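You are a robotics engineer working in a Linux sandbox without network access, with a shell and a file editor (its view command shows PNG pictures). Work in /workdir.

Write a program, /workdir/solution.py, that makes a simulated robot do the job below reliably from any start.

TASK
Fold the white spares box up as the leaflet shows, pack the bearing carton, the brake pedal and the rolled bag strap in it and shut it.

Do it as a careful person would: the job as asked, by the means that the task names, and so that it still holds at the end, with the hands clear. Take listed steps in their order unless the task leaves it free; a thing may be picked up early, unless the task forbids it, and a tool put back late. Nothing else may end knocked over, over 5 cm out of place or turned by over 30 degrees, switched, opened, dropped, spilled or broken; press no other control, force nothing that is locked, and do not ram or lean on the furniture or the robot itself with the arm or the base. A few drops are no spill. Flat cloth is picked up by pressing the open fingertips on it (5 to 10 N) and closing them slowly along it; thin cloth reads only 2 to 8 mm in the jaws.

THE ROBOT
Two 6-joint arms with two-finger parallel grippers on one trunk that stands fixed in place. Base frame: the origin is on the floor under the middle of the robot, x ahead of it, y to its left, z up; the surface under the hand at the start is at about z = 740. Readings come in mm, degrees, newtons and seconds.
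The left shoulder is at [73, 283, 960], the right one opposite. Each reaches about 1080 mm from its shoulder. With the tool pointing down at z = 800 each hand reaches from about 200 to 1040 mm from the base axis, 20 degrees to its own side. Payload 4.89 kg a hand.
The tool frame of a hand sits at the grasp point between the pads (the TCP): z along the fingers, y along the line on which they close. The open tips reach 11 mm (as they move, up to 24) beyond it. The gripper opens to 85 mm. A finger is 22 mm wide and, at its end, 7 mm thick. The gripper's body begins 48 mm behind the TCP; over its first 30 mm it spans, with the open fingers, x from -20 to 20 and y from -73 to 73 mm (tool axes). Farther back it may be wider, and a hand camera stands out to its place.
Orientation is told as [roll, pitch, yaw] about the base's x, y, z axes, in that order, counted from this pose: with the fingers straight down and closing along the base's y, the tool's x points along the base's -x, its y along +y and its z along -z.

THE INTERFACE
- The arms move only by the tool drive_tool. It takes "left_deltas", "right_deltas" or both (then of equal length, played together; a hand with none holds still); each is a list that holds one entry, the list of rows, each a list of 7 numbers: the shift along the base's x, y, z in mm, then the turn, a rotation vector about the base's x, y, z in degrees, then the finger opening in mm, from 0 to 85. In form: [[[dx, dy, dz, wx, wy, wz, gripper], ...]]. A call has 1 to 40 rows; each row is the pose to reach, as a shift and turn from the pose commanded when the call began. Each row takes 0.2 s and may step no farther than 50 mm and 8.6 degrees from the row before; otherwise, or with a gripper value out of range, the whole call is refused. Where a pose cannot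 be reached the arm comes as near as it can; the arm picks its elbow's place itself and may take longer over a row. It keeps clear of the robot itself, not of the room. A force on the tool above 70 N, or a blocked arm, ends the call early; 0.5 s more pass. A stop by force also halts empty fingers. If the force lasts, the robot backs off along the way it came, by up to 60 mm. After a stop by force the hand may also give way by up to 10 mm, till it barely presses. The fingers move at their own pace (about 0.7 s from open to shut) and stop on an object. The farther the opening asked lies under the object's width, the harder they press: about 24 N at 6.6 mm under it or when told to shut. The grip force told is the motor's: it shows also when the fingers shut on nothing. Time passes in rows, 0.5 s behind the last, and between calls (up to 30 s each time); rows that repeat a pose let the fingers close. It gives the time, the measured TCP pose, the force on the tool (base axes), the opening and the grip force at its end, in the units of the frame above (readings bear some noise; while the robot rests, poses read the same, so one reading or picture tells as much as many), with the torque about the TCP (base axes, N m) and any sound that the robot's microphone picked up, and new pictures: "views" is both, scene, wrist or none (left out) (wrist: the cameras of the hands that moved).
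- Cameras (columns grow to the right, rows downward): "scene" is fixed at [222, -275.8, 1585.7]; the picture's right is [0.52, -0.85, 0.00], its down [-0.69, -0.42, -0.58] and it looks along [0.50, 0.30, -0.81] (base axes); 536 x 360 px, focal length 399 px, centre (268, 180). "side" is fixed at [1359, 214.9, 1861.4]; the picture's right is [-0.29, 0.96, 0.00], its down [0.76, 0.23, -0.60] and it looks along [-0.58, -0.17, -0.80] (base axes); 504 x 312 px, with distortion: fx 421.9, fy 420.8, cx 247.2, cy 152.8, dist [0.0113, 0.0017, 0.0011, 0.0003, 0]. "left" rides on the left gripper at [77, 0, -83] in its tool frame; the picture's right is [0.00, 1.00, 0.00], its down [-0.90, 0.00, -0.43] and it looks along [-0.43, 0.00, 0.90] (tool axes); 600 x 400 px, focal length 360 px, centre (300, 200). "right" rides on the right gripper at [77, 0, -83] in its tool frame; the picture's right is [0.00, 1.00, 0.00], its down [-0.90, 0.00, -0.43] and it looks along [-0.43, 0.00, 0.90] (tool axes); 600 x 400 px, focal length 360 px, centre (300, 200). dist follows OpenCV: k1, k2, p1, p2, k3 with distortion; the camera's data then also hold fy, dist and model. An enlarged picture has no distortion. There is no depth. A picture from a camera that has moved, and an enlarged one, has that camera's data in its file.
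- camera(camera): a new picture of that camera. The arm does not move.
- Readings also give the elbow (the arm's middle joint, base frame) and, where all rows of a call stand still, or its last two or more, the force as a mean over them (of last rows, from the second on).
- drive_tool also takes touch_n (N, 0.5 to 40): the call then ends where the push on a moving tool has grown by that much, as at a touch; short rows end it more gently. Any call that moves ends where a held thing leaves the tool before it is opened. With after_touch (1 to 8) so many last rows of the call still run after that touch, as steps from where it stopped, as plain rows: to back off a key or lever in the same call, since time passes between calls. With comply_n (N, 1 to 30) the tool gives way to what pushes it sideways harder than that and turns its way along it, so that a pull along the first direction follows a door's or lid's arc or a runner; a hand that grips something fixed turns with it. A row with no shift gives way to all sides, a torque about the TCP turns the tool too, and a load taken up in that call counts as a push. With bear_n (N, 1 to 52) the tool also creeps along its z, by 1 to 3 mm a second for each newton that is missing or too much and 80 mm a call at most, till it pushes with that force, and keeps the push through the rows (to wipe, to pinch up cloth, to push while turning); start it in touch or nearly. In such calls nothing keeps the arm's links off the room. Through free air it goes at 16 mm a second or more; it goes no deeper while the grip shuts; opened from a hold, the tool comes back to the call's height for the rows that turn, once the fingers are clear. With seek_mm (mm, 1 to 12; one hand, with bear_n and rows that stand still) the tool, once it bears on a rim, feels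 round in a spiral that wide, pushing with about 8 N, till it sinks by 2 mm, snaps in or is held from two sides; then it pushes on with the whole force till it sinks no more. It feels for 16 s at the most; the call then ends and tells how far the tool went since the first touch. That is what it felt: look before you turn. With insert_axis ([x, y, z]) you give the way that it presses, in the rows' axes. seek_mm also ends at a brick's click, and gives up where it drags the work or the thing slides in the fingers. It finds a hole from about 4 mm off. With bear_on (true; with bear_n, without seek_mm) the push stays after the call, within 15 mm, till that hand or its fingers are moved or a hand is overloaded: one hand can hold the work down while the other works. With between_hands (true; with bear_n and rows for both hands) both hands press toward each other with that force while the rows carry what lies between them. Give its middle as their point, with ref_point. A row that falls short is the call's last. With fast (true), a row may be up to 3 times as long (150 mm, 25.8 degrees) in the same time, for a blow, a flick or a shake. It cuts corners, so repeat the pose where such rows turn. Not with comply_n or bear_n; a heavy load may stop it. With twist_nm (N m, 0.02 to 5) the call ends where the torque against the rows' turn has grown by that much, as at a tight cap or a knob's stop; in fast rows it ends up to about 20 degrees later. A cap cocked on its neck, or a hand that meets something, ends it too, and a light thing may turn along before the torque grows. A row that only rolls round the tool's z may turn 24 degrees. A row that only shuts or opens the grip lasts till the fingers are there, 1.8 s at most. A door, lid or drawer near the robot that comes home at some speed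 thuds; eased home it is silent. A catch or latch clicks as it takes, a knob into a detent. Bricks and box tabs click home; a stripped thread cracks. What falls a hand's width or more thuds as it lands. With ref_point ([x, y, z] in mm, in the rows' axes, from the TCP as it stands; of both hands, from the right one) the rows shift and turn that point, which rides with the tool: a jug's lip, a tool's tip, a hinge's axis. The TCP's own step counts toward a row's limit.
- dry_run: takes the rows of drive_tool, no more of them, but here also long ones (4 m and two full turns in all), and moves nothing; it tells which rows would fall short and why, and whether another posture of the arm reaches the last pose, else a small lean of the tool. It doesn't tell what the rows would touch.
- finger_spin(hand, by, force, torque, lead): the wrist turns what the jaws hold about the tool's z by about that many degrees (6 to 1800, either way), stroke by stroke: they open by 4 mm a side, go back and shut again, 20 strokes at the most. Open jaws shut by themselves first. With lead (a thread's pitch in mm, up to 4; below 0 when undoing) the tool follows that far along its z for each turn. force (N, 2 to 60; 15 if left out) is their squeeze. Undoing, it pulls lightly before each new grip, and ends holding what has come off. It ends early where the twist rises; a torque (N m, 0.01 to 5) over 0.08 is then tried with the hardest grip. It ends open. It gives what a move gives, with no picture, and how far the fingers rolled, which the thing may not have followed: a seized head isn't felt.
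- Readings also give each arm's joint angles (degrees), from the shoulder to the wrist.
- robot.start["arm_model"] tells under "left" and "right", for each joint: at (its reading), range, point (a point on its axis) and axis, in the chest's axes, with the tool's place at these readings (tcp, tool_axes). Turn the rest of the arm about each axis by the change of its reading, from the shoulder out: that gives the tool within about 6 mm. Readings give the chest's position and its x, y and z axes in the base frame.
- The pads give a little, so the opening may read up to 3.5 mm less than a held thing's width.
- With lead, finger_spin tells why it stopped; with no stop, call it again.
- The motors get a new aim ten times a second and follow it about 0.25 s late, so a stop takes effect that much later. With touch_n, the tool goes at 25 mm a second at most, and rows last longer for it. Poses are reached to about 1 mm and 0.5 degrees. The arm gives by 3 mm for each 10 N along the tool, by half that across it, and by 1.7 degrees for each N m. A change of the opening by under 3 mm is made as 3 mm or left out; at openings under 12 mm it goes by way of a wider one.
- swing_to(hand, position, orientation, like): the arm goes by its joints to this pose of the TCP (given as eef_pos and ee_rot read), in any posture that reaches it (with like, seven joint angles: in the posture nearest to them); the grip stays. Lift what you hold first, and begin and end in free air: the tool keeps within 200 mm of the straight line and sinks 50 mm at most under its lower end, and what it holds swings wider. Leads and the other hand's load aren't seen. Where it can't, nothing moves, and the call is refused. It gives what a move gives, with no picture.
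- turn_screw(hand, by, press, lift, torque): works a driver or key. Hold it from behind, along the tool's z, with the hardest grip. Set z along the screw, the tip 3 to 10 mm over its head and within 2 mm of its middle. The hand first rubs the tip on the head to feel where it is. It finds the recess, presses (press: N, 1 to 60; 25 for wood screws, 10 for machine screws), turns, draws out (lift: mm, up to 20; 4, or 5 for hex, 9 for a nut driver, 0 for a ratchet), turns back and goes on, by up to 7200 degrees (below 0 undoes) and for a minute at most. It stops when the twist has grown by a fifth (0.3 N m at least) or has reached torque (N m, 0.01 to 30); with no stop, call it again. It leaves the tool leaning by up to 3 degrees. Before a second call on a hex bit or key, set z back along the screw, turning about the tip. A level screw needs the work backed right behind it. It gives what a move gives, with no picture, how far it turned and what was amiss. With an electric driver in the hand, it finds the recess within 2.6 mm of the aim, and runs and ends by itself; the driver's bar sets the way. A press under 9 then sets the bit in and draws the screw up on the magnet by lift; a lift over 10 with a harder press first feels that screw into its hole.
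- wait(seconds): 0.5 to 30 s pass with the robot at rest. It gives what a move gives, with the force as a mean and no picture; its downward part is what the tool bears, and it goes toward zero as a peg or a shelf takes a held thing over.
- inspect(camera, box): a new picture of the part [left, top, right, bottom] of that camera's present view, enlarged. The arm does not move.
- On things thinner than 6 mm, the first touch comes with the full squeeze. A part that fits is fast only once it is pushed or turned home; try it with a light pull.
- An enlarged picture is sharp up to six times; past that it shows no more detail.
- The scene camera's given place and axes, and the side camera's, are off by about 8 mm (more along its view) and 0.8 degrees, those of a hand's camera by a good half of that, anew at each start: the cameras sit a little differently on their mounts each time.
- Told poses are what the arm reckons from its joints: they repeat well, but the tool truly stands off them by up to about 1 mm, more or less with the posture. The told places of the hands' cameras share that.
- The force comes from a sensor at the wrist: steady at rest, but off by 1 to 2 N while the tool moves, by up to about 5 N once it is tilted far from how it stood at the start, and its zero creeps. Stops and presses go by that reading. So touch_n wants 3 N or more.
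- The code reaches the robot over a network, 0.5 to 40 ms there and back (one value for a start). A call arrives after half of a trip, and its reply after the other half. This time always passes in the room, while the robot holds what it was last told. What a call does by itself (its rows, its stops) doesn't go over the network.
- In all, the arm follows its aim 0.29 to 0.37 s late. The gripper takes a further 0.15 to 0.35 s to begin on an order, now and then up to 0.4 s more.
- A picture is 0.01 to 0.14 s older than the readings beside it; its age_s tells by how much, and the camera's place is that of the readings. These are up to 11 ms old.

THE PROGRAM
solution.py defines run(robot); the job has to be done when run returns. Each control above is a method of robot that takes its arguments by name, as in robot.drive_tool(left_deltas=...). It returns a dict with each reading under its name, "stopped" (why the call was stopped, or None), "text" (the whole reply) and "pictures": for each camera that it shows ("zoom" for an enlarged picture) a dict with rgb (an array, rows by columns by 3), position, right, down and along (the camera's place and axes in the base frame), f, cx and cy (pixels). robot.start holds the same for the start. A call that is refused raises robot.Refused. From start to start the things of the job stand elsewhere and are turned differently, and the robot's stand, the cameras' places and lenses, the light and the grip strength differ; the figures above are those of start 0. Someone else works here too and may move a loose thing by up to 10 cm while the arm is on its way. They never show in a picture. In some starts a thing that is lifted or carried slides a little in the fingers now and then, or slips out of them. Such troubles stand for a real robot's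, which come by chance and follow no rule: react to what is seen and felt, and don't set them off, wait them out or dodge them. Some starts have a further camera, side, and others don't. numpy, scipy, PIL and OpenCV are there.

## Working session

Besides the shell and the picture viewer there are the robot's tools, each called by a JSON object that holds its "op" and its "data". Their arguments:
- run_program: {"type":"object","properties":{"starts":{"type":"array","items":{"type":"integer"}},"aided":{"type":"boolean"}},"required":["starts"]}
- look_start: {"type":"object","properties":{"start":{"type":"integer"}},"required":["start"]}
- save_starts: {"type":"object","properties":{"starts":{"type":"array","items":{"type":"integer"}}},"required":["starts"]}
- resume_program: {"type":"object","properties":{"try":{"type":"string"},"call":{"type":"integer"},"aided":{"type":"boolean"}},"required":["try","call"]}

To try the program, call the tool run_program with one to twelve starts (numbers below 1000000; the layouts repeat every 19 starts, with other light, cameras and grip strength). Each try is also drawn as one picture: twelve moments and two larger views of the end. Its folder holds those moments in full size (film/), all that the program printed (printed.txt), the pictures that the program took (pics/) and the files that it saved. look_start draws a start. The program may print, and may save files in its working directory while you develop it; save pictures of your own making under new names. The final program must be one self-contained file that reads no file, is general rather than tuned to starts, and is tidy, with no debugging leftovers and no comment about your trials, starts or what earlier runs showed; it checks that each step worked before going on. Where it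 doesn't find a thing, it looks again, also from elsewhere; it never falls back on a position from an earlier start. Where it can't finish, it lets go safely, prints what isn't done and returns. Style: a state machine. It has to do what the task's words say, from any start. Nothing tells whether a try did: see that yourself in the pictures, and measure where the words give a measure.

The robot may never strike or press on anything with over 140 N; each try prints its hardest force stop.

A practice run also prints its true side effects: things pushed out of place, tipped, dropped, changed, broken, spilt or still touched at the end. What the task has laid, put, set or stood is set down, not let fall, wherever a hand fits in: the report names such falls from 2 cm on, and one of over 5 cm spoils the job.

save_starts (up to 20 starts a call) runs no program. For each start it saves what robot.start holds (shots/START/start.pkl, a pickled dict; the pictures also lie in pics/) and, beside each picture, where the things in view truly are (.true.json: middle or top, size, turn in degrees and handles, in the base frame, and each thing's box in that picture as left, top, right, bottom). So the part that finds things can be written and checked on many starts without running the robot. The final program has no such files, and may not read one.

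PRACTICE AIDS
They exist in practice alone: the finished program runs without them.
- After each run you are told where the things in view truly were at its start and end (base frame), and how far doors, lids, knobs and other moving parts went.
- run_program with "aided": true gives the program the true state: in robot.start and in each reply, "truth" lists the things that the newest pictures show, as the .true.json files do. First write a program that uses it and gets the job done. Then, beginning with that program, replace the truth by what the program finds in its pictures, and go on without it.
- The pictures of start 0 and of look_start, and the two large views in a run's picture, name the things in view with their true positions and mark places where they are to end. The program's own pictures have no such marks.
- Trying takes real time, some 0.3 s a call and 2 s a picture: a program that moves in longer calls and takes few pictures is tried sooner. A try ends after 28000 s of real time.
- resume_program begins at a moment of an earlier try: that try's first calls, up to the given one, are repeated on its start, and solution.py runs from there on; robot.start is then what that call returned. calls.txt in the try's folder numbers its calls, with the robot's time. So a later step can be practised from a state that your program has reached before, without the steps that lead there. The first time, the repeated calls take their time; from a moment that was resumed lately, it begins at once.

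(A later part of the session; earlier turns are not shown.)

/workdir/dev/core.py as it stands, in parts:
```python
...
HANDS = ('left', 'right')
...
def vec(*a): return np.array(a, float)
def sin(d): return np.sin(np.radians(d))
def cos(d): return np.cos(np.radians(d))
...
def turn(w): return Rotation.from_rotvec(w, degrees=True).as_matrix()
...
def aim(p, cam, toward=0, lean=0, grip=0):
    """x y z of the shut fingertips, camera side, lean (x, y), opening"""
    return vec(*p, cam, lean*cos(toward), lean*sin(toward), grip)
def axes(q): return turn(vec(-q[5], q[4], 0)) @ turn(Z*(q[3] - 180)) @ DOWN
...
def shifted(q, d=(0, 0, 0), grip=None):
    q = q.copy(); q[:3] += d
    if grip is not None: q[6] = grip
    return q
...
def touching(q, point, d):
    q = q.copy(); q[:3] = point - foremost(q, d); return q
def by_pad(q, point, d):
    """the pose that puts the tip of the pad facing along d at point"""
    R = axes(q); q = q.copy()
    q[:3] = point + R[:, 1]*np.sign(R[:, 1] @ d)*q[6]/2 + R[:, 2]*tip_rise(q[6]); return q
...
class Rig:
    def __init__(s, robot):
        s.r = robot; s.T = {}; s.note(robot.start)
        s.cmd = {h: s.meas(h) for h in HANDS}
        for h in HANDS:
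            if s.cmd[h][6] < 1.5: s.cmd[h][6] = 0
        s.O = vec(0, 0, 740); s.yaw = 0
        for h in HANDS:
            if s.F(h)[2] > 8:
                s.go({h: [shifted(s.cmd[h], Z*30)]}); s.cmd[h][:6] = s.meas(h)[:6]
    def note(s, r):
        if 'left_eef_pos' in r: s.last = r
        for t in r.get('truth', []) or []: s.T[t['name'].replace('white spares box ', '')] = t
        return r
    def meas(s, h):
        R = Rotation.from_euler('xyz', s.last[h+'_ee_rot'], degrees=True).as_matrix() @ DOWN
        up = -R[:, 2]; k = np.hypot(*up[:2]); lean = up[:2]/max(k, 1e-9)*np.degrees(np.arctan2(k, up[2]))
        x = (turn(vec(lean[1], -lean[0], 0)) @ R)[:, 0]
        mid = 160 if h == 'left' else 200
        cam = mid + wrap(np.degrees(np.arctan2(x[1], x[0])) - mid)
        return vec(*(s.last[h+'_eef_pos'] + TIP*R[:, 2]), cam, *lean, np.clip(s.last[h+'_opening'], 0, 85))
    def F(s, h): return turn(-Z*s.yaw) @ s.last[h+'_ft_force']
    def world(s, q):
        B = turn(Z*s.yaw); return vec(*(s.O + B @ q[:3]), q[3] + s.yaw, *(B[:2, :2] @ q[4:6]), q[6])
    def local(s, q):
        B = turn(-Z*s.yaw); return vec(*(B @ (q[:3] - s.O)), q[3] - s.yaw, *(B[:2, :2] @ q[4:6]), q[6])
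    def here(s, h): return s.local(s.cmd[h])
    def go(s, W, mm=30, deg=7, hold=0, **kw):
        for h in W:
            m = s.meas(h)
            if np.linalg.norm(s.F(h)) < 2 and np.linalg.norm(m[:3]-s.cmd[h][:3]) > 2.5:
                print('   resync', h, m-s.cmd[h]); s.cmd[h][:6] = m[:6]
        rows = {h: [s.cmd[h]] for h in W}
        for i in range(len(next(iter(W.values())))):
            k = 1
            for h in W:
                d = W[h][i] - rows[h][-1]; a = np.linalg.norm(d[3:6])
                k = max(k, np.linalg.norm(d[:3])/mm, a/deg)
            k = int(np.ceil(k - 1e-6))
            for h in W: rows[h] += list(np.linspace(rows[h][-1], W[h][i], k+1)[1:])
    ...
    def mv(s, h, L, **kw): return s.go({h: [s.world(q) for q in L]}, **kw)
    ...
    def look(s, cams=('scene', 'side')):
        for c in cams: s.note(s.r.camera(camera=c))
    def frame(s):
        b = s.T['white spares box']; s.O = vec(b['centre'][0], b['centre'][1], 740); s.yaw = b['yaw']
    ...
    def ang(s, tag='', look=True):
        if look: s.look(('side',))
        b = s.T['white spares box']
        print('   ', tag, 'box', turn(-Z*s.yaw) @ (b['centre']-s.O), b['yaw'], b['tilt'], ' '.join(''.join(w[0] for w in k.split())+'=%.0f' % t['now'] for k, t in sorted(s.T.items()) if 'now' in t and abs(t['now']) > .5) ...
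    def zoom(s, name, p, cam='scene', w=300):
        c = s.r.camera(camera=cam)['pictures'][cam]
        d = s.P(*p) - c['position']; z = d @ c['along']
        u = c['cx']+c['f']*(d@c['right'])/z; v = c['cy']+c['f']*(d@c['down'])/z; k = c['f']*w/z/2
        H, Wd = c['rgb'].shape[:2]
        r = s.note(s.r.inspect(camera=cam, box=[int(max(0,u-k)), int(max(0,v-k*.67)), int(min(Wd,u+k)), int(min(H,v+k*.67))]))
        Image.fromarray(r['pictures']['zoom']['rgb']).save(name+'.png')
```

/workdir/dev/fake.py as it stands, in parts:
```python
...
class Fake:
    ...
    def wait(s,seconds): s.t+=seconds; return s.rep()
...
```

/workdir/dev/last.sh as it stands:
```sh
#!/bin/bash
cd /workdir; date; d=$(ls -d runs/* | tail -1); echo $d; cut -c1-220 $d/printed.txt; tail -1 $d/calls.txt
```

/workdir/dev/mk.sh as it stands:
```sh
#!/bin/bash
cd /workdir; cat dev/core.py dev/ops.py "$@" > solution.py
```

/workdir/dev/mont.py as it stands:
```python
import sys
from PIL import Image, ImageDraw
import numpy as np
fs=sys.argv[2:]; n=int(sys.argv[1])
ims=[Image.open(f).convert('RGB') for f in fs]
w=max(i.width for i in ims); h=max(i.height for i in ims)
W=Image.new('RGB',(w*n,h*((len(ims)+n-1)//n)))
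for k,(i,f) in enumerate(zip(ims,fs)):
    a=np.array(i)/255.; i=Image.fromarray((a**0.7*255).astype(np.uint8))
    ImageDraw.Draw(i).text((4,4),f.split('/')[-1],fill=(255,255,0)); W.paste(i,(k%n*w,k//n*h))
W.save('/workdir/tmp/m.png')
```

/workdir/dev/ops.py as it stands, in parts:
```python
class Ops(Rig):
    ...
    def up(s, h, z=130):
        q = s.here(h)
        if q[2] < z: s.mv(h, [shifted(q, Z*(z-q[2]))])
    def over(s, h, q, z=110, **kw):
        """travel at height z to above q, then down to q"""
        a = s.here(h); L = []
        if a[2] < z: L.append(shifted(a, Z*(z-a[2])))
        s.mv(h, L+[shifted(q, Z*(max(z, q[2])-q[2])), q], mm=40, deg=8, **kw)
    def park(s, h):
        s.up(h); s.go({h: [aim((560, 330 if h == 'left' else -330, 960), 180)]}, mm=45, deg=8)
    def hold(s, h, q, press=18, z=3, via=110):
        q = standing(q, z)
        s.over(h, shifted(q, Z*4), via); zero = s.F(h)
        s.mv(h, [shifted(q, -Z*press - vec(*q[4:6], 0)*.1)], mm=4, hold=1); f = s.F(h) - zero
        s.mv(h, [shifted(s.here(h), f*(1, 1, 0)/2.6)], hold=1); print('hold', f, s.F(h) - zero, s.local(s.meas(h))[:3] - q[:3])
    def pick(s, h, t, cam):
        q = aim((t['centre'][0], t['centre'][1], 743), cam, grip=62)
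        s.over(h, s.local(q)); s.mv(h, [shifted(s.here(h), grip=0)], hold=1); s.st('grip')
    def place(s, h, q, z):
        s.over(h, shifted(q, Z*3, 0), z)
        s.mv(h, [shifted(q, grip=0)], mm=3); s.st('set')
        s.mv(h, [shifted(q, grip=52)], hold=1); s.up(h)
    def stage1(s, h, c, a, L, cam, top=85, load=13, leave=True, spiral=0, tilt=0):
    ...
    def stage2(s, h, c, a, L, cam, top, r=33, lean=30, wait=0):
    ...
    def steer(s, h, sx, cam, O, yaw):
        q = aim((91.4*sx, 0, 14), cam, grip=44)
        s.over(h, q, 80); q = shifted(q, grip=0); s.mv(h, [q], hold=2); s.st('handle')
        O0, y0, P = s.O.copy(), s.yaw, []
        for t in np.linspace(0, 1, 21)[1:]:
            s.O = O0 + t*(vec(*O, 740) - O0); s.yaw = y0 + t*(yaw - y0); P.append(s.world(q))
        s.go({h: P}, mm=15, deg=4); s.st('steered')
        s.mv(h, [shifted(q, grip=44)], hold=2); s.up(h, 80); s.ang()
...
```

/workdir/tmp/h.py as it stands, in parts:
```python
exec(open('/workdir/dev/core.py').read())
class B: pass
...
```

```bash
cd /workdir
grep -n "drive_tool" runs/023_start1/calls.txt | tail -8
python - <<'E'
s=open('/workdir/dev/core.py').read()
a=s.index("        for h in HANDS:\n            if s.F(h)[2] > 8:"); b=s.index("    def note(s, r):")
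s=s[:a]+'''        s.log = []
        if robot.start['t'] > 0:
            import glob
            for f in sorted(glob.glob('/workdir/runs/*/state.pkl')):
                for t, pl, pr, st in pickle.load(open(f, 'rb')):
                    if abs(t - robot.start['t']) < .4 and np.allclose(np.r_[pl, pr], np.r_[robot.start['left_eef_pos'], robot.start['right_eef_pos']], atol=.5): s.cmd, s.O, s.yaw = st
            print('resumed', s.O, s.yaw)
    def save(s):
        s.log.append((s.last['t'], s.last['left_eef_pos'], s.last['right_eef_pos'], ({h: q.copy() for h, q in s.cmd.items()}, s.O.copy(), s.yaw)))
        if not s.fake: pickle.dump(s.log, open('state.pkl', 'wb'))
'''+s[b:]
s=s.replace("                break\n        return r","                break\n        s.save(); return r")
s=s.replace("t -= 30\n","t -= 30\n        s.save()\n")
open('/workdir/dev/core.py','w').write(s)
E
cat > dev/e5.py <<'E'
def run(robot):
    s = Ops(robot); s.look(); s.frame(); s.O = s.O - turn(Z*s.yaw) @ vec(.6, .8, 0)
    s.cmd['right'] = s.world(aim((0, -63.3, 12), 360, grip=0))
    s.cmd['left'] = s.world(shifted(s.local(s.meas('left')), -Z*14))
    s.st('0'); print(s.last['right_grip_force'])
    for z in (18, 22, 26, 30):
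        s.mv('right', [aim((0, -63.3, z), 360, grip=0)], mm=2, hold=2); s.st('z%d' % z); s.ang()
    for z in (24, 18, 12, 8):
        s.mv('right', [aim((0, -63.3, z), 360, grip=0)], mm=2, hold=2); s.st('z%d' % z); s.ang()
    s.mv('right', [aim((0, -58, 12), 360, grip=36)], hold=3); s.st('open'); s.ang()
    s.park('right'); s.park('left'); s.ang()
    s.zoom('c', (0, -30, 20), 'side', 280)
E
dev/mk.sh dev/e5.py
```

```text
104:104 268.2 s drive_tool
106:106 269.6 s drive_tool
108:108 271.8 s drive_tool
110:110 273.3 s drive_tool
112:112 274.9 s drive_tool
113:113 278.7 s drive_tool
114:114 280.4 s drive_tool
115:115 284.8 s drive_tool
```

{"op": "resume_program", "data": {"try": "023_start1", "call": 108, "aided": true}}

```text
start 1: the program ran to its end; ended at 298 s after 27 calls; force stops 0; side effects: none; picture: runs/024_start1/film.png
truly, at the start (base frame, mm): white spares box middle [728.0, 69.0, 741.0], turned -124.0 degrees; bearing carton middle [509.0, -62.0, 749.0], turned -163.0 degrees; white spares box inside top [730.0, 68.0, 743.0], turned -124.0 degrees; brake pedal middle [621.0, -195.0, 748.0], turned 21.0 degrees; rolled bag strap middle [897.0, 262.0, 749.0], turned 11.0 degrees; white spares box left front ear middle [715.0, 215.0, 741.0], turned to -0.0 degrees (shut 90.0, open 0.0); white spares box right back ear middle [739.0, -75.0, 741.0], turned to 0.0 degrees (shut 90.0, open 0.0); white spares box right side middle [665.0, -26.0, 741.0], turned to 0.0 degrees (shut 90.0, open 0.0); white spares box right front ear middle [589.0, 25.0, 741.0], turned to -0.0 degrees (shut 90.0, open 0.0); white spares box inner wall middle [611.0, 147.0, 741.0], turned to 0.0 degrees (shut 90.0, open 0.0); white spares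 box right lid wing middle [817.0, -115.0, 741.0], turned to 0.0 degrees (shut 90.0, open 0.0); white spares box wall top middle [633.0, 133.0, 741.0], turned to -0.0 degrees (shut 90.0, open 0.0); white spares box left side middle [792.0, 164.0, 741.0], turned to 0.0 degrees (shut 90.0, open 0.0); white spares box front wall middle [654.0, 119.0, 741.0], turned to -0.0 degrees (shut 90.0, open 0.0); white spares box back wall middle [803.0, 20.0, 741.0], turned to -0.0 degrees (shut 90.0, open 0.0); white spares box lid middle [873.0, -27.0, 741.0], turned to -0.0 degrees (shut 90.0, open 0.0)
truly, at the end (base frame, mm): white spares box middle [566.0, 3.0, 741.0], turned -56.0 degrees; bearing carton middle [700.0, -265.0, 749.0], turned -134.0 degrees; white spares box inside top [567.0, 4.0, 743.0], turned -56.0 degrees; brake pedal middle [765.0, -310.0, 748.0], turned 45.0 degrees; rolled bag strap middle [897.0, 262.0, 749.0], turned 11.0 degrees; white spares box left lid wing middle [653.0, 188.0, 742.0], turned to 0.1 degrees (shut 90.0, open 0.0); white spares box left back ear middle [584.0, 96.0, 764.0], turned to 79.0 degrees (shut 90.0, open 0.0); white spares box right front ear middle [549.0, -85.0, 764.0], turned to 89.6 degrees (shut 90.0, open 0.0); white spares box left side middle [514.0, 78.0, 764.0], turned to 90.0 degrees (shut 90.0, open 0.0); white spares box right side middle [617.0, -73.0, 764.0], turned to 90.0 degrees (shut 90.0, open 0.0); white spares box wall top middle [513.0, -33.0, 787.0], turned to 76.2 degrees (shut 90.0, open 0.0); white spares box lid middle [709.0, 100.0, 742.0], turned to -0.1 degrees (shut 90.0, open 0.0); white spares box front wall middle [511.0, -35.0, 764.0], turned to 89.6 degrees (shut 90.0, open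 0.0); white spares box inner wall middle [516.0, -31.0, 766.0], turned to 102.7 degrees (shut 90.0, open 0.0); white spares box lid flap middle [774.0, 145.0, 742.0], turned to -0.0 degrees (shut 90.0, open 0.0); white spares box back wall middle [639.0, 53.0, 742.0], turned to 0.1 degrees (shut 90.0, open 0.0)
truly, parts that move: white spares box left front ear turns from 90 (shut) to 0 (open) degrees: -0 at the start, -65.5 to 153.3 on the way, 89.6 at the end; white spares box right back ear turns from 90 (shut) to 0 (open) degrees: 0 at the start, -57.6 to 150.9 on the way, 81.1 at the end; white spares box right side turns from 90 (shut) to 0 (open) degrees: 0 at the start, 0 to 154.1 on the way, 90 at the end; white spares box right front ear turns from 90 (shut) to 0 (open) degrees: -0 at the start, -57.7 to 153.1 on the way, 89.6 at the end; white spares box inner wall turns from 90 (shut) to 0 (open) degrees: 0 at the start, -0.2 to 109.7 on the way, 102.7 at the end; white spares box right lid wing turns from 90 (shut) to 0 (open) degrees: 0 at the start, 0 to 0 on the way, 0 at the end; white spares box wall top turns from 90 (shut) to 0 (open) degrees: -0 at the start, -0.2 to 97.5 on the way, 76.2 at the end; white spares box left side turns from 90 (shut) to 0 (open) degrees: 0 at the start, 0 to 156.6 on the way, 90 at the end
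resumed [  0.   0. 740.] 0
0 t=272 l:[ 0.2 34.6 7.2]F[-0.9 1.8 32.5]o0.0 r:[ 0. -58.5 20.3]F[ 0.2 4.4 17.8]o19.2
31.6
z18 t=274 l:[ 0.3 34.5 7.3]F[-0.9 0.6 33.3]o0.0 r:[ -0. -58.7 20.4]F[-0.4 9.7 3.7]o19.2
     box [ 0. -0.  1.] -56.0 0 fw=89 iw=62 lbe=79 lfe=90 ls=90 rbe=81 rfe=90 rs=90 wt=96
z22 t=275 l:[ 0.3 34. 7.3]F[-1.5 -1.2 34. ]o0.0 r:[ 0.1 -59.4 20.5]F[ 0.2 11.4 -5.8]o19.2
     box [ 0. -0.  1.] -55.0 0 fw=89 iw=64 lbe=79 lfe=90 ls=90 rbe=81 rfe=90 rs=90 wt=95
z26 t=276 l:[ 0.6 33.4 7.7]F[-1.7 -2.2 35.7]o0.0 r:[ 0.3 -60.5 23.8]F[ 0.9 9.7 -7.4]o17.3
     box [ 0.9 -0.6  3. ] -55.0 1 bw=2 fw=88 iw=76 lbe=79 lfe=90 ls=90 rbe=81 rfe=90 rs=90 wt=87
z30 t=279 l:[ 0.5 33.3 7.8]F[-1.4 -2.9 37.9]o0.0 r:[ 0.1 -63.8 26.2]F[ -1.5 0.6 -10.6]o9.7
     box [ 0.3 -1.4  3. ] -56.0 2 bw=2 fw=90 iw=110 lbe=79 lfe=90 ls=90 rbe=81 rfe=90 rs=90 wt=70
z24 t=280 l:[ 0.5 33.4 7.2]F[-0.1 -2.2 34.2]o0.0 r:[ -0.2 -64.1 22.8]F[-2.1 -5. -1.8]o9.7
     box [ 0.3 -1.4  1. ] -56.0 0 bw=1 fw=90 iw=109 lbe=79 lfe=90 ls=90 rbe=81 rfe=90 rs=90 wt=71
z18 t=282 l:[ 0.5 33.5 7.2]F[ 0.3 -1.4 33. ]o0.0 r:[ -0.2 -63.9 22.8]F[-1.4 -7.1 9.5]o9.2
     box [-0.5 -0.9  1. ] -56.0 0 bw=1 fw=90 iw=109 lbe=79 lfe=90 ls=90 rbe=81 rfe=90 rs=90 wt=71
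z12 t=284 l:[ 0.4 33.6 7.2]F[ 0.4 -1.2 33. ]o0.0 r:[ -0.2 -63.8 22.7]F[ -1.9 -10.8 23.5]o9.2
     box [ 0. -0.  1.] -56.0 0 bw=1 fw=90 iw=109 lbe=79 lfe=90 ls=90 rbe=81 rfe=90 rs=90 wt=71
z8 t=285 l:[ 0.4 33.7 7.2]F[ 0.3 -0.2 33.2]o0.0 r:[ -0.2 -63.6 22.6]F[ -1.1 -14. 32.8]o9.2
     box [ 0. -0.  1.] -56.0 0 bw=1 fw=90 iw=108 lbe=79 lfe=90 ls=90 rbe=81 rfe=90 rs=90 wt=72
open t=287 l:[ 0.5 33.8 7.2]F[-0.8 -1.3 34.8]o0.0 r:[ -0. -58.1 12. ]F[ 0.3 -0.6 -0.1]o35.9
     box [ 0. -0.  1.] -56.0 0 bw=1 fw=90 iw=103 lbe=79 lfe=90 ls=90 rbe=81 rfe=90 rs=90 wt=76
     box [-1.3 -0.3  1. ] -56.0 0 fw=90 iw=103 lbe=79 lfe=90 ls=90 rbe=81 rfe=90 rs=90 wt=76
```

```bash
cd /workdir
tail -5 runs/024_start1/calls.txt
cat >> dev/ops.py <<'E'
    def tray(s, t, grip):
        """pinch on the left side wall with the tray turned t about the back crease"""
        H = vec(0, 66.6, 1.5)
        return aim(H + turn(-X*t) @ (vec(-91.4, 5, 22) - H), 90, 90, t - 45, grip)
    def back(s, q, d): return shifted(q, -axes(q)[:, 2]*d)
E
cat > dev/e6.py <<'E'
def run(robot):
    s = Ops(robot); s.look(); s.frame()
    s.over('right', aim((0, -62, 54), 360), 110)
    for z in (44, 40, 36):
        r = s.mv('right', [aim((0, -62, z), 360)], mm=2, hold=1); s.st('seat'); s.ang()
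    s.up('right'); s.ang()
    s.hold('right', aim((30, 186, 0), 360, 0, 28))
    s.over('left', s.back(s.tray(0, 36), 60))
    s.mv('left', [s.tray(0, 36)], mm=15); s.mv('left', [s.tray(0, 0)], hold=2)
    s.mv('left', [s.tray(t, 0) for t in range(5, 94, 4)]); s.st('tilt'); s.ang()
    s.wait(15)
    s.mv('left', [s.tray(t, 0) for t in range(88, 51, -4)]); s.st('back')
    s.mv('left', [s.tray(52, 36)], hold=2); s.mv('left', [s.back(s.tray(52, 36), 70)]); s.ang()
    s.mv('left', [aim((-150, 186, 110), 270)])
    s.stage1('left', vec(-86.8, 186, 0), 180, 37.2, 270)
    s.stage2('left', vec(-86.8, 186, 0), 180, 37.2, 270, 168, r=29, wait=25); s.ang()
    s.mv('left', [aim((-60, 300, 80), 180)])
    s.stage1('left', vec(0, 234.5, 0), 90, 37, 180)
    s.stage2('left', vec(0, 234.5, 0), 90, 37, 180, 104, r=27); s.ang()
    s.over('right', aim((160, 186, 80), 270), 80)
    s.hold('left', aim((-30, 186, 0), 180, 180, 28), via=80)
    s.stage1('right', vec(86.8, 186, 0), 0, 37.2, 270)
    s.stage2('right', vec(86.8, 186, 0), 0, 37.2, 270, 168, r=29, wait=25); s.ang()
    s.park('right')
    s.up('left'); s.mv('left', [s.back(s.tray(52, 36), 70)]); s.ang()
    s.mv('left', [s.tray(52, 36)], mm=15); s.mv('left', [s.tray(52, 0)], hold=2)
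    s.mv('left', [s.tray(t, 0) for t in range(48, -1, -4)]); s.st('down'); s.ang()
    s.mv('left', [s.tray(0, 36)], hold=2); s.mv('left', [s.back(s.tray(0, 36), 80)]); s.park('left'); s.ang()
    s.zoom('c', (0, 50, 40), 'side', 380)
E
dev/mk.sh dev/e6.py && python dev/fake.py 1 566 3 -56 2>&1| grep -v hold
```

```text
131 293.6 s drive_tool
132 298.1 s drive_tool
133 298.1 s camera
134 298.1 s camera
135 298.1 s inspect
ok 187.29999999999998
```

{"op": "resume_program", "data": {"try": "024_start1", "call": 132, "aided": true}}

```text
start 1: the program ran to its end; ended at 507 s after 83 calls; force stops 0; side effects: none; picture: runs/025_start1/film.png
truly, at the start (base frame, mm): white spares box middle [728.0, 69.0, 741.0], turned -124.0 degrees; bearing carton middle [509.0, -62.0, 749.0], turned -163.0 degrees; white spares box inside top [730.0, 68.0, 743.0], turned -124.0 degrees; brake pedal middle [621.0, -195.0, 748.0], turned 21.0 degrees; rolled bag strap middle [897.0, 262.0, 749.0], turned 11.0 degrees; white spares box left front ear middle [715.0, 215.0, 741.0], turned to -0.0 degrees (shut 90.0, open 0.0); white spares box right back ear middle [739.0, -75.0, 741.0], turned to 0.0 degrees (shut 90.0, open 0.0); white spares box right side middle [665.0, -26.0, 741.0], turned to 0.0 degrees (shut 90.0, open 0.0); white spares box right front ear middle [589.0, 25.0, 741.0], turned to -0.0 degrees (shut 90.0, open 0.0); white spares box inner wall middle [611.0, 147.0, 741.0], turned to 0.0 degrees (shut 90.0, open 0.0); white spares box right lid wing middle [817.0, -115.0, 741.0], turned to 0.0 degrees (shut 90.0, open 0.0); white spares box wall top middle [633.0, 133.0, 741.0], turned to -0.0 degrees (shut 90.0, open 0.0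); white spares box left side middle [792.0, 164.0, 741.0], turned to 0.0 degrees (shut 90.0, open 0.0); white spares box front wall middle [654.0, 119.0, 741.0], turned to -0.0 degrees (shut 90.0, open 0.0); white spares box back wall middle [803.0, 20.0, 741.0], turned to -0.0 degrees (shut 90.0, open 0.0); white spares box lid middle [873.0, -27.0, 741.0], turned to -0.0 degrees (shut 90.0, open 0.0)
truly, at the end (base frame, mm): white spares box middle [564.0, 0.0, 741.0], turned -56.0 degrees; bearing carton middle [700.0, -265.0, 749.0], turned -134.0 degrees; white spares box inside top [566.0, 1.0, 743.0], turned -56.0 degrees; brake pedal middle [765.0, -310.0, 748.0], turned 45.0 degrees; rolled bag strap middle [897.0, 262.0, 749.0], turned 11.0 degrees; white spares box left lid wing middle [631.0, 146.0, 827.0], turned to 99.7 degrees (shut 90.0, open 0.0); white spares box lid flap middle [723.0, 106.0, 872.0], turned to 50.8 degrees (shut 90.0, open 0.0); white spares box left back ear middle [581.0, 91.0, 764.0], turned to 86.4 degrees (shut 90.0, open 0.0); white spares box right front ear middle [547.0, -88.0, 764.0], turned to 89.6 degrees (shut 90.0, open 0.0); white spares box lid middle [685.0, 81.0, 813.0], turned to -0.0 degrees (shut 90.0, open 0.0); white spares box left side middle [513.0, 76.0, 764.0], turned to 90.3 degrees (shut 90.0, open 0.0); white spares box right side middle [615.0, -76.0, 764.0], turned to 89.0 degrees (shut 90.0, open 0.0); white spares box wall top middle [511.0, -35.0, 787.0], turned to 87.4 degrees (shut 90.0, open 0.0); white spares box front wall middle [509.0, -37.0, 764.0], turned to 89.3 degrees (shut 90.0, open 0.0); white spares box back wall middle [634.0, 46.0, 757.0], turned to 41.9 degrees (shut 90.0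, open 0.0); white spares box inner wall middle [515.0, -33.0, 765.0], turned to 91.7 degrees (shut 90.0, open 0.0)
truly, parts that move: white spares box left front ear turns from 90 (shut) to 0 (open) degrees: -0 at the start, -0 to -0 on the way, -0 at the end; white spares box right back ear turns from 90 (shut) to 0 (open) degrees: 0 at the start, 0 to 89.5 on the way, 85 at the end; white spares box right side turns from 90 (shut) to 0 (open) degrees: 0 at the start, 0 to 90 on the way, 89 at the end; white spares box right front ear turns from 90 (shut) to 0 (open) degrees: -0 at the start, -0 to 89.6 on the way, 89.6 at the end; white spares box inner wall turns from 90 (shut) to 0 (open) degrees: 0 at the start, 0 to 109.7 on the way, 91.7 at the end; white spares box right lid wing turns from 90 (shut) to 0 (open) degrees: 0 at the start, 0 to 163.7 on the way, 98.3 at the end; white spares box wall top turns from 90 (shut) to 0 (open) degrees: -0 at the start, -0 to 97.1 on the way, 87.4 at the end; white spares box left side turns from 90 (shut) to 0 (open) degrees: 0 at the start, 0 to 90.7 on the way, 90.3 at the end
[ -0.2 -59.9 47.2]F[-0.2 -1.7 23.8]o0.0
     box [0. 0. 1.] -56.0 0 fw=91 iw=88 lbe=79 ls=90 rbe=81 rs=90 wt=91
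     box [0. 0. 2.] -56.0 0 fw=89 iw=88 lbe=79 ls=90 rbe=81 rs=90 wt=91
hold [  1.7 -11.9  36.3] [-0.   3.2 32.4] [-0.4  0.2  0.4]
   resync left [-4.2  0.2  0.3  0.3 -0.2  0.4  0. ]
tilt t=329 l:[-92.5 87.2 63. ]F[-3.3 -6.3 2. ]o2.7 r:[ 29.7 186.1 7.1]F[ 0.3 3.7 32.7]o0.0
     box [-0.2 67.7 69. ] -56.0 91 bw=90 fw=89 iw=92 lbe=90 ls=91 l=1 rbe=90 rs=90 wt=88
back t=347 l:[-92.7 42.9 62.1]F[-2. -1.9 -1.1]o2.7 r:[ 29.8 186.2 7.1]F[ 0.2 3.5 33.2]o0.0
     box [-0.2 19.4 49. ] -56.0 45 bw=45 fw=89 iw=92 lbe=87 ls=90 rbe=85 rs=90 wt=88
r=32.2 t=361 l:[-130.3 186.5 -0.1]F[-15.4 -1.4 5.6]o0.0 r:[ 29.8 186. 7.1]F[ 0.7 3.4 32.7]o0.0
lifted t=365 l:[-98.2 186.9 32.6]F[-4. 1.6 2.1]o0.0 r:[ 30. 186. 7.2]F[ 0.7 2.9 33.3]o0.0
over t=372 l:[-64.3 186.7 9.6]F[-0.9 0.3 2.5]o0.0 r:[ 30. 185.9 7.2]F[ 1.8 2.7 33.1]o0.0
     box [-0.2 19.4 49. ] -56.0 45 bw=45 fw=89 iw=92 lbe=87 llw=166 ls=90 rbe=85 rs=89 wt=88
     box [-0.2 19.4 49. ] -56.0 45 bw=45 fw=89 iw=92 lbe=87 llw=100 ls=90 rbe=85 rs=89 wt=87
r=29.1 t=409 l:[ -0.6 275.7 0.1]F[-0.5 13.4 1.9]o0.0 r:[ 29.8 185.7 7.2]F[ 1.6 0.9 34. ]o0.0
lifted t=413 l:[ -0.5 248.4 35. ]F[-1.8 7.9 11.5]o0.0 r:[ 29.7 185.5 7.1]F[ 2. 1.7 33.1]o0.0
over t=420 l:[ 0. 235.5 24.1]F[-1. 4.4 -1.5]o0.0 r:[ 29.7 185.5 7.2]F[ 1.5 0.4 34.3]o0.0
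     box [-0.7 18.6 49. ] -56.0 45 bw=45 fw=89 iw=92 lbe=87 llw=100 ls=90 lf=101 rbe=85 rs=89 wt=87
     box [-0.7 18.6 49. ] -56.0 45 bw=45 fw=89 iw=92 lbe=87 llw=100 ls=90 lf=51 rbe=85 rs=89 wt=87
hold [-11.8  -7.6  43.5] [-0.1 -0.3 41.5] [0.3 1.  0.5]
r=29.4 t=439 l:[-29.7 187.1 7.2]F[ 0.4 -0.5 41.8]o0.0 r:[127.9 185.7 -0.1]F[12.7 -2.8 3.1]o0.0
lifted t=443 l:[-29.8 187. 7.2]F[ 0.4 -0.1 41.6]o0.0 r:[ 98.2 185.8 32.1]F[ 3.8 -2. 6.1]o0.0
over t=451 l:[-29.8 187. 7.2]F[ 0.6 -0.9 41.9]o0.0 r:[ 64.4 186.4 10.4]F[ 1.7 -0.4 3.4]o0.0
     box [-0.7 18.6 49. ] -56.0 45 bw=45 fw=89 iw=92 lbe=87 llw=100 ls=90 lf=51 rbe=85 rlw=162 rs=89 wt=87
     box [-0.7 18.6 49. ] -56.0 45 bw=45 fw=89 iw=92 lbe=87 llw=100 ls=90 lf=51 rbe=85 rlw=98 rs=89 wt=87
     box [-0.7 18.6 48. ] -56.0 45 bw=45 fw=89 iw=92 lbe=87 llw=100 ls=90 lf=51 rbe=85 rlw=98 rs=89 wt=87
down t=497 l:[-90.6 7.9 29.8]F[ 0.2 7.7 18.8]o3.2
     box [ 1.4 -3.3  2. ] -56.0 0 bw=42 fw=89 iw=92 lbe=86 llw=100 ls=90 lf=51 rbe=85 rlw=98 rs=89 wt=87
     box [ 1.4 -3.3  1. ] -56.0 0 bw=42 fw=89 iw=92 lbe=86 llw=100 ls=90 lf=51 rbe=85 rlw=98 rs=89 wt=87
```

```bash
cd /workdir && dev/last.sh | sed 's/lbe=[0-9]* lfe=90 ls=90//; s/rbe=[0-9]* rfe=90 rs=90//' | cut -c1-150 | head -28; d=$(ls -d runs/* | tail -1); python dev/mont.py 3 $d/c.png $d/film/0[3579]*.png $d/film/11*.png
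```

```text
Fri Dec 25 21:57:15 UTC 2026
runs/025_start1
resumed [567.    2.1 740. ] -56.0
seat t=305 r:[ -0.1 -61.1 48.4]F[ 0.7 -1.1 8.7]o0.0
     box [0. 0. 1.] -56.0 0 fw=90 iw=98 lbe=79 ls=90 rbe=81 rs=90 wt=81
seat t=306 r:[ -0.1 -60.3 48.1]F[-0.8 -1.5 17.4]o0.0
     box [0. 0. 1.] -56.0 0 fw=90 iw=96 lbe=79 ls=90 rbe=81 rs=90 wt=83
seat t=308 r:[ -0.2 -59.9 47.2]F[-0.2 -1.7 23.8]o0.0
     box [0. 0. 1.] -56.0 0 fw=91 iw=88 lbe=79 ls=90 rbe=81 rs=90 wt=91
     box [0. 0. 2.] -56.0 0 fw=89 iw=88 lbe=79 ls=90 rbe=81 rs=90 wt=91
hold [  1.7 -11.9  36.3] [-0.   3.2 32.4] [-0.4  0.2  0.4]
   resync left [-4.2  0.2  0.3  0.3 -0.2  0.4  0. ]
tilt t=329 l:[-92.5 87.2 63. ]F[-3.3 -6.3 2. ]o2.7 r:[ 29.7 186.1 7.1]F[ 0.3 3.7 32.7]o0.0
     box [-0.2 67.7 69. ] -56.0 91 bw=90 fw=89 iw=92 lbe=90 ls=91 l=1 rbe=90 rs=90 wt=88
back t=347 l:[-92.7 42.9 62.1]F[-2. -1.9 -1.1]o2.7 r:[ 29.8 186.2 7.1]F[ 0.2 3.5 33.2]o0.0
     box [-0.2 19.4 49. ] -56.0 45 bw=45 fw=89 iw=92 lbe=87 ls=90 rbe=85 rs=90 wt=88
r=32.2 t=361 l:[-130.3 186.5 -0.1]F[-15.4 -1.4 5.6]o0.0 r:[ 29.8 186. 7.1]F[ 0.7 3.4 32.7]o0.0
lifted t=365 l:[-98.2 186.9 32.6]F[-4. 1.6 2.1]o0.0 r:[ 30. 186. 7.2]F[ 0.7 2.9 33.3]o0.0
over t=372 l:[-64.3 186.7 9.6]F[-0.9 0.3 2.5]o0.0 r:[ 30. 185.9 7.2]F[ 1.8 2.7 33.1]o0.0
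     box [-0.2 19.4 49. ] -56.0 45 bw=45 fw=89 iw=92 lbe=87 llw=166 ls=90 rbe=85 rs=89 wt=88
     box [-0.2 19.4 49. ] -56.0 45 bw=45 fw=89 iw=92 lbe=87 llw=100 ls=90 rbe=85 rs=89 wt=87
r=29.1 t=409 l:[ -0.6 275.7 0.1]F[-0.5 13.4 1.9]o0.0 r:[ 29.8 185.7 7.2]F[ 1.6 0.9 34. ]o0.0
lifted t=413 l:[ -0.5 248.4 35. ]F[-1.8 7.9 11.5]o0.0 r:[ 29.7 185.5 7.1]F[ 2. 1.7 33.1]o0.0
over t=420 l:[ 0. 235.5 24.1]F[-1. 4.4 -1.5]o0.0 r:[ 29.7 185.5 7.2]F[ 1.5 0.4 34.3]o0.0
     box [-0.7 18.6 49. ] -56.0 45 bw=45 fw=89 iw=92 lbe=87 llw=100 ls=90 lf=101 rbe=85 rs=89 wt=87
     box [-0.7 18.6 49. ] -56.0 45 bw=45 fw=89 iw=92 lbe=87 llw=100 ls=90 lf=51 rbe=85 rs=89 wt=87
hold [-11.8  -7.6  43.5] [-0.1 -0.3 41.5] [0.3 1.  0.5]
r=29.4 t=439 l:[-29.7 187.1 7.2]F[ 0.4 -0.5 41.8]o0.0 r:[127.9 185.7 -0.1]F[12.7 -2.8 3.1]o0.0
```

View /workdir/tmp/m.png

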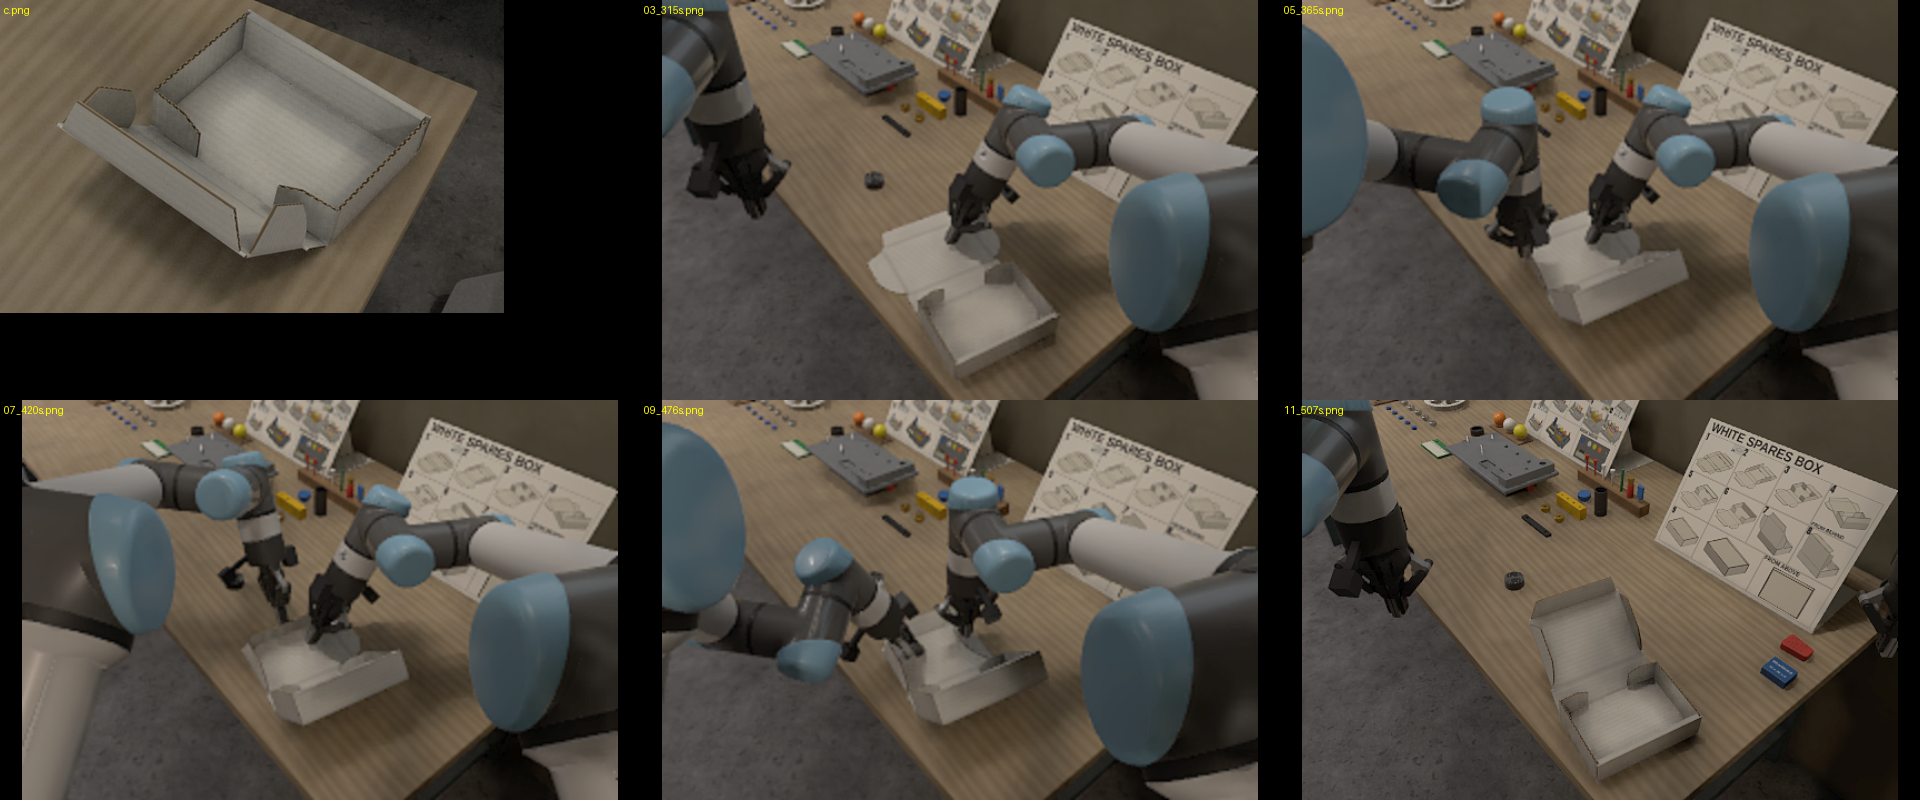

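```bash
cd /workdir
tail -5 runs/025_start1/calls.txt
python - <<'E'
s=open('/workdir/dev/core.py').read()
s=s.replace("print('   resync', h, m-s.cmd[h]); s.cmd[h][:6] = m[:6]","print('   off', h, m-s.cmd[h])")
open('/workdir/dev/core.py','w').write(s)
E
cat > dev/e7.py <<'E'
def run(robot):
    s = Ops(robot)
    for h in HANDS: s.cmd[h] = s.meas(h); s.cmd[h][6] = round(s.cmd[h][6])
    s.look(); s.frame()
    s.pick('right', s.T['brake pedal'], 225); s.place('right', aim((0, 2, 6), 270), 90)
    s.pick('right', s.T['bearing carton'], 226); s.place('right', aim((49, 2, 6), 360), 90)
    s.over('right', aim((0, -130, 90), 270, -90, 35))
    s.pick('left', s.T['rolled bag strap'], 125); s.place('left', aim((-46, 2, 6), 180), 170); s.ang()
    s.hold('right', aim((0, -62, 0), 270, -90, 35), press=8, z=48, via=90)
    e = lambda t: vec(0, cos(t), sin(t)); H = vec(0, 66.6, 1.5); K = H + 45*Z
    def behind(p, t, lean=28): return touching(aim(p, 90, 90, lean), p, e(max(t, 62) + 90))
    s.up('left', 190); s.over('left', behind(H + 168*e(42) + vec(0, 8, -25), 62), 190)
    s.mv('left', [behind(H + 150*e(t) + 1.5*e(t-90), t) for t in range(40, 91, 5)], mm=10); s.st('bw'); s.ang()
    s.mv('left', [behind(K + (105 - (t-90)*.6)*e(t) + 1.5*e(t-90), t) for t in range(95, 141, 5)], mm=10); s.st('140'); s.ang()
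    s.mv('right', [shifted(s.here('right'), Z*12), aim((0, -130, 70), 270, -90, 35), aim((0, -130, 130), 360, -90, 15, 48)])
    s.mv('left', [behind(K + (105 - (t-90)*.6)*e(t) + 1.5*e(t-90), t) for t in (145, 150)], mm=10); s.st('150'); s.ang()
    def vee(eps, phi, rA=22, rB=28):
        t = 180 - eps; C = K + 122.9*e(t)
        A = C + rA*e(t + phi) + 1.5*e(t + phi - 90); B = C - rB*e(t) + 1.5*e(t - 90); d = B - A
        return by_pad(aim((0, 0, 0), 360, -90, max(12, np.degrees(np.arctan2(d[2], d[1]))), np.linalg.norm(d)), A, Y)
    s.mv('right', [shifted(vee(27, 55), Z*30), vee(27, 55)], mm=12); s.st('vee'); s.ang()
    stop = lambda y, z: touching(aim((0, 0, 0), 90, 90, 20), vec(0, y, z), -Y)
    s.mv('left', [shifted(s.here('left'), vec(0, 10, 15)), stop(85, 70), stop(85, 36), stop(67.5, 36)], mm=10); s.st('stop'); s.ang()
    for a in ((26, 70), (25, 90), (23, 108), (16, 106), (11.5, 103)):
        s.mv('right', [vee(*a)], mm=3, deg=3, hold=1); s.st(str(a)); s.ang()
    def press(eps): return by_pad(aim((0, 0, 0), 360, -90, 25, 54), K + 95*e(180 - eps) + 1.5*Z, -Y)
    s.mv('right', [press(11.5)], mm=3, hold=2); s.st('open'); s.ang()
    s.mv('right', [press(-1)], mm=3, hold=2); s.st('down'); s.ang()
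    s.wait(10)
    s.up('right', 100); s.ang()
    s.mv('left', [stop(85, 36)]); s.ang()
    s.park('left'); s.park('right'); s.wait(20); s.ang()
    s.zoom('c', (0, 0, 40), 'side', 300); s.zoom('d', (0, 0, 40), 'scene', 300)
E
dev/mk.sh dev/e7.py && python dev/fake.py 1 566 3 -56 2>&1| grep -v hold
```

```text
211 501.3 s drive_tool
212 506.6 s drive_tool
213 506.6 s camera
214 506.6 s camera
215 506.6 s inspect
ok 112.69999999999999
```

{"op": "resume_program", "data": {"try": "025_start1", "call": 212, "aided": true}}

```text
start 1: the program ran to its end; ended at 636 s after 67 calls; force stops 0; side effects: none; picture: runs/026_start1/film.png
truly, at the start (base frame, mm): white spares box middle [728.0, 69.0, 741.0], turned -124.0 degrees; bearing carton middle [509.0, -62.0, 749.0], turned -163.0 degrees; white spares box inside top [730.0, 68.0, 743.0], turned -124.0 degrees; brake pedal middle [621.0, -195.0, 748.0], turned 21.0 degrees; rolled bag strap middle [897.0, 262.0, 749.0], turned 11.0 degrees; white spares box left front ear middle [715.0, 215.0, 741.0], turned to -0.0 degrees (shut 90.0, open 0.0); white spares box right back ear middle [739.0, -75.0, 741.0], turned to 0.0 degrees (shut 90.0, open 0.0); white spares box right side middle [665.0, -26.0, 741.0], turned to 0.0 degrees (shut 90.0, open 0.0); white spares box right front ear middle [589.0, 25.0, 741.0], turned to -0.0 degrees (shut 90.0, open 0.0); white spares box inner wall middle [611.0, 147.0, 741.0], turned to 0.0 degrees (shut 90.0, open 0.0); white spares box right lid wing middle [817.0, -115.0, 741.0], turned to 0.0 degrees (shut 90.0, open 0.0); white spares box wall top middle [633.0, 133.0, 741.0], turned to -0.0 degrees (shut 90.0, open 0.0); white spares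 box left side middle [792.0, 164.0, 741.0], turned to 0.0 degrees (shut 90.0, open 0.0); white spares box front wall middle [654.0, 119.0, 741.0], turned to -0.0 degrees (shut 90.0, open 0.0); white spares box back wall middle [803.0, 20.0, 741.0], turned to -0.0 degrees (shut 90.0, open 0.0); white spares box lid middle [873.0, -27.0, 741.0], turned to -0.0 degrees (shut 90.0, open 0.0)
truly, at the end (base frame, mm): white spares box middle [563.0, -1.0, 741.0], turned -56.0 degrees; white spares box inside top [565.0, 0.0, 743.0], turned -56.0 degrees; white spares box right front ear middle [547.0, -89.0, 764.0], turned to 89.6 degrees (shut 90.0, open 0.0); white spares box left back ear middle [578.0, 89.0, 764.0], turned to 89.4 degrees (shut 90.0, open 0.0); white spares box right side middle [615.0, -77.0, 764.0], turned to 89.4 degrees (shut 90.0, open 0.0); white spares box left lid wing middle [519.0, 71.0, 768.0], turned to 99.4 degrees (shut 90.0, open 0.0); white spares box left side middle [512.0, 74.0, 764.0], turned to 90.3 degrees (shut 90.0, open 0.0); white spares box right lid wing middle [615.0, -68.0, 768.0], turned to 97.7 degrees (shut 90.0, open 0.0); white spares box wall top middle [511.0, -37.0, 787.0], turned to 86.7 degrees (shut 90.0, open 0.0); white spares box front wall middle [508.0, -39.0, 764.0], turned to 89.3 degrees (shut 90.0, open 0.0); white spares box inner wall middle [514.0, -35.0, 765.0], turned to 92.4 degrees (shut 90.0, open 0.0); white spares box back wall middle [619.0, 37.0, 764.0], turned to 87.9 degrees (shut 90.0, open 0.0); white spares box lid flap middle [517.0, -32.0, 764.0], turned to 85.5 degrees (shut 90.0, open 0.0); white spares box lid middle [569.0, 3.0, 784.0], turned to 94.2 degrees (shut 90.0, open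 0.0); white spares box right back ear middle [653.0, -20.0, 764.0], turned to 89.4 degrees (shut 90.0, open 0.0); white spares box left front ear middle [475.0, 15.0, 764.0], turned to 89.6 degrees (shut 90.0, open 0.0)
truly, parts that move: white spares box left front ear turns from 90 (shut) to 0 (open) degrees: -0 at the start, -0 to 90 on the way, 89.6 at the end; white spares box right back ear turns from 90 (shut) to 0 (open) degrees: 0 at the start, 0 to 90 on the way, 89.4 at the end; white spares box right side turns from 90 (shut) to 0 (open) degrees: 0 at the start, 0 to 90 on the way, 89.4 at the end; white spares box right front ear turns from 90 (shut) to 0 (open) degrees: -0 at the start, -0 to 90.9 on the way, 89.6 at the end; white spares box inner wall turns from 90 (shut) to 0 (open) degrees: 0 at the start, 0 to 102.7 on the way, 92.4 at the end; white spares box right lid wing turns from 90 (shut) to 0 (open) degrees: 0 at the start, 0 to 163.7 on the way, 97.7 at the end; white spares box wall top turns from 90 (shut) to 0 (open) degrees: -0 at the start, -0 to 90.9 on the way, 86.7 at the end; white spares box left side turns from 90 (shut) to 0 (open) degrees: 0 at the start, 0 to 90.7 on the way, 90.3 at the end
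=89 iw=92 lbe=90 lfe=90 llw=100 ls=90 l=59 lf=51 rbe=90 rfe=90 rlw=98 rs=89 wt=87
vee t=575 l:[-0.2 14.3 78.8]F[-0.9 0.3 0.9]o0.0 r:[ -0.5 -41.8 97. ]F[ 0.5 -0.9 1.1]o45.1
     box [0. 0. 1.] -56.0 0 bw=90 fw=89 iw=92 lbe=90 lfe=90 llw=100 ls=90 l=60 lf=57 rbe=90 rfe=90 rlw=98 rs=89 wt=87
stop t=579 l:[ 0.2 77.7 29.1]F[-0.9 1.8 0.2]o0.0 r:[ -0.6 -42. 96.9]F[ 0.2 -1.8 1. ]o45.6
     box [ 0.8 -0.6  1. ] -56.0 0 bw=90 fw=89 iw=92 lbe=90 lfe=90 llw=100 ls=90 l=60 lf=60 rbe=90 rfe=90 rlw=98 rs=89 wt=87
(26, 70) t=580 l:[ 0.5 77.6 29.2]F[-0.3 1.7 0.2]o0.0 r:[ -0.2 -41.1 90.2]F[-0.9 -3. 1.5]o42.9
     box [ 0.8 -0.6  1. ] -56.0 0 bw=90 fw=89 iw=92 lbe=90 lfe=90 llw=100 ls=90 l=61 lf=72 rbe=90 rfe=90 rlw=98 rs=89 wt=87
(25, 90) t=582 l:[ 0.2 78.1 29.2]F[0.7 3.7 0.3]o0.0 r:[ -1. -38.9 84.6]F[-1. -4.2 3.1]o38.1
     box [ 0.3 -1.4  1. ] -56.0 0 bw=89 fw=89 iw=92 lbe=90 lfe=90 llw=100 ls=90 l=65 lf=83 rbe=90 rfe=90 rlw=98 rs=89 wt=87
   STOP stopped in row 4 (right hand): the held thing left the tool; the commanded pose is now the measured one
(23, 108) t=583 l:[-0.3 79.1 29.3]F[0. 3.1 0.4]o0.0 r:[ -0.5 -38. 79.2]F[-1.3 -3.6 1.7]o31.3
     box [ 0.3 -1.4  1. ] -56.0 0 bw=86 fw=89 iw=92 lbe=89 lfe=90 llw=100 ls=90 l=71 lf=94 rbe=89 rfe=90 rlw=98 rs=89 wt=87
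(16, 106) t=585 l:[-0.5 79.8 29.2]F[-0.6 3.8 -0.3]o0.0 r:[ -0.1 -38.9 65.7]F[ 0.7 -5.3 1.5]o31.6
     box [ 0.3 -1.4  1. ] -56.0 0 bw=86 fw=89 iw=92 lbe=89 lfe=90 llw=100 ls=90 l=79 lf=98 rbe=89 rfe=90 rlw=98 rs=89 wt=87
(11.5, 103) t=587 l:[-0.4 79.4 29.3]F[-0.5 3.5 -0.3]o0.0 r:[ -0.1 -40.3 58.8]F[-1.2 -4.1 4.8]o34.3
     box [ 0.3 -1.4  1. ] -56.0 0 bw=86 fw=89 iw=92 lbe=89 lfe=90 llw=100 ls=90 l=82 lf=94 rbe=89 rfe=90 rlw=98 rs=89 wt=87
open t=589 l:[-0.4 78.6 29.3]F[-1.3 0.5 -0.2]o0.0 r:[ 0. -48.9 52.8]F[-0.9 -0.4 2.2]o55.1
     box [-0.  -7.2  1. ] -56.0 0 bw=86 fw=89 iw=92 lbe=89 lfe=90 llw=100 ls=90 l=82 lf=92 rbe=89 rfe=90 rlw=98 rs=89 wt=87
down t=592 l:[-0.4 78.6 29.4]F[-0.8 0.9 0.5]o0.0 r:[ 0.1 -51. 31. ]F[-0.2 -1.2 0.1]o54.8
     box [0. 0. 1.] -56.0 0 bw=90 fw=89 iw=92 lbe=90 lfe=90 llw=99 ls=90 l=92 lf=88 rbe=90 rfe=90 rlw=98 rs=89 wt=87
     box [ 0.3 -1.4  1. ] -56.0 0 bw=88 fw=89 iw=92 lbe=89 lfe=90 llw=99 ls=90 l=94 lf=86 rbe=89 rfe=90 rlw=98 rs=89 wt=87
     box [ 0.3 -1.4  1. ] -56.0 0 bw=88 fw=89 iw=92 lbe=89 lfe=90 llw=99 ls=90 l=94 lf=86 rbe=89 rfe=90 rlw=98 rs=89 wt=87
     box [ 0.3 -1.4  1. ] -56.0 0 bw=88 fw=89 iw=92 lbe=89 lfe=90 llw=99 ls=90 l=94 lf=86 rbe=89 rfe=90 rlw=98 rs=89 wt=87
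```

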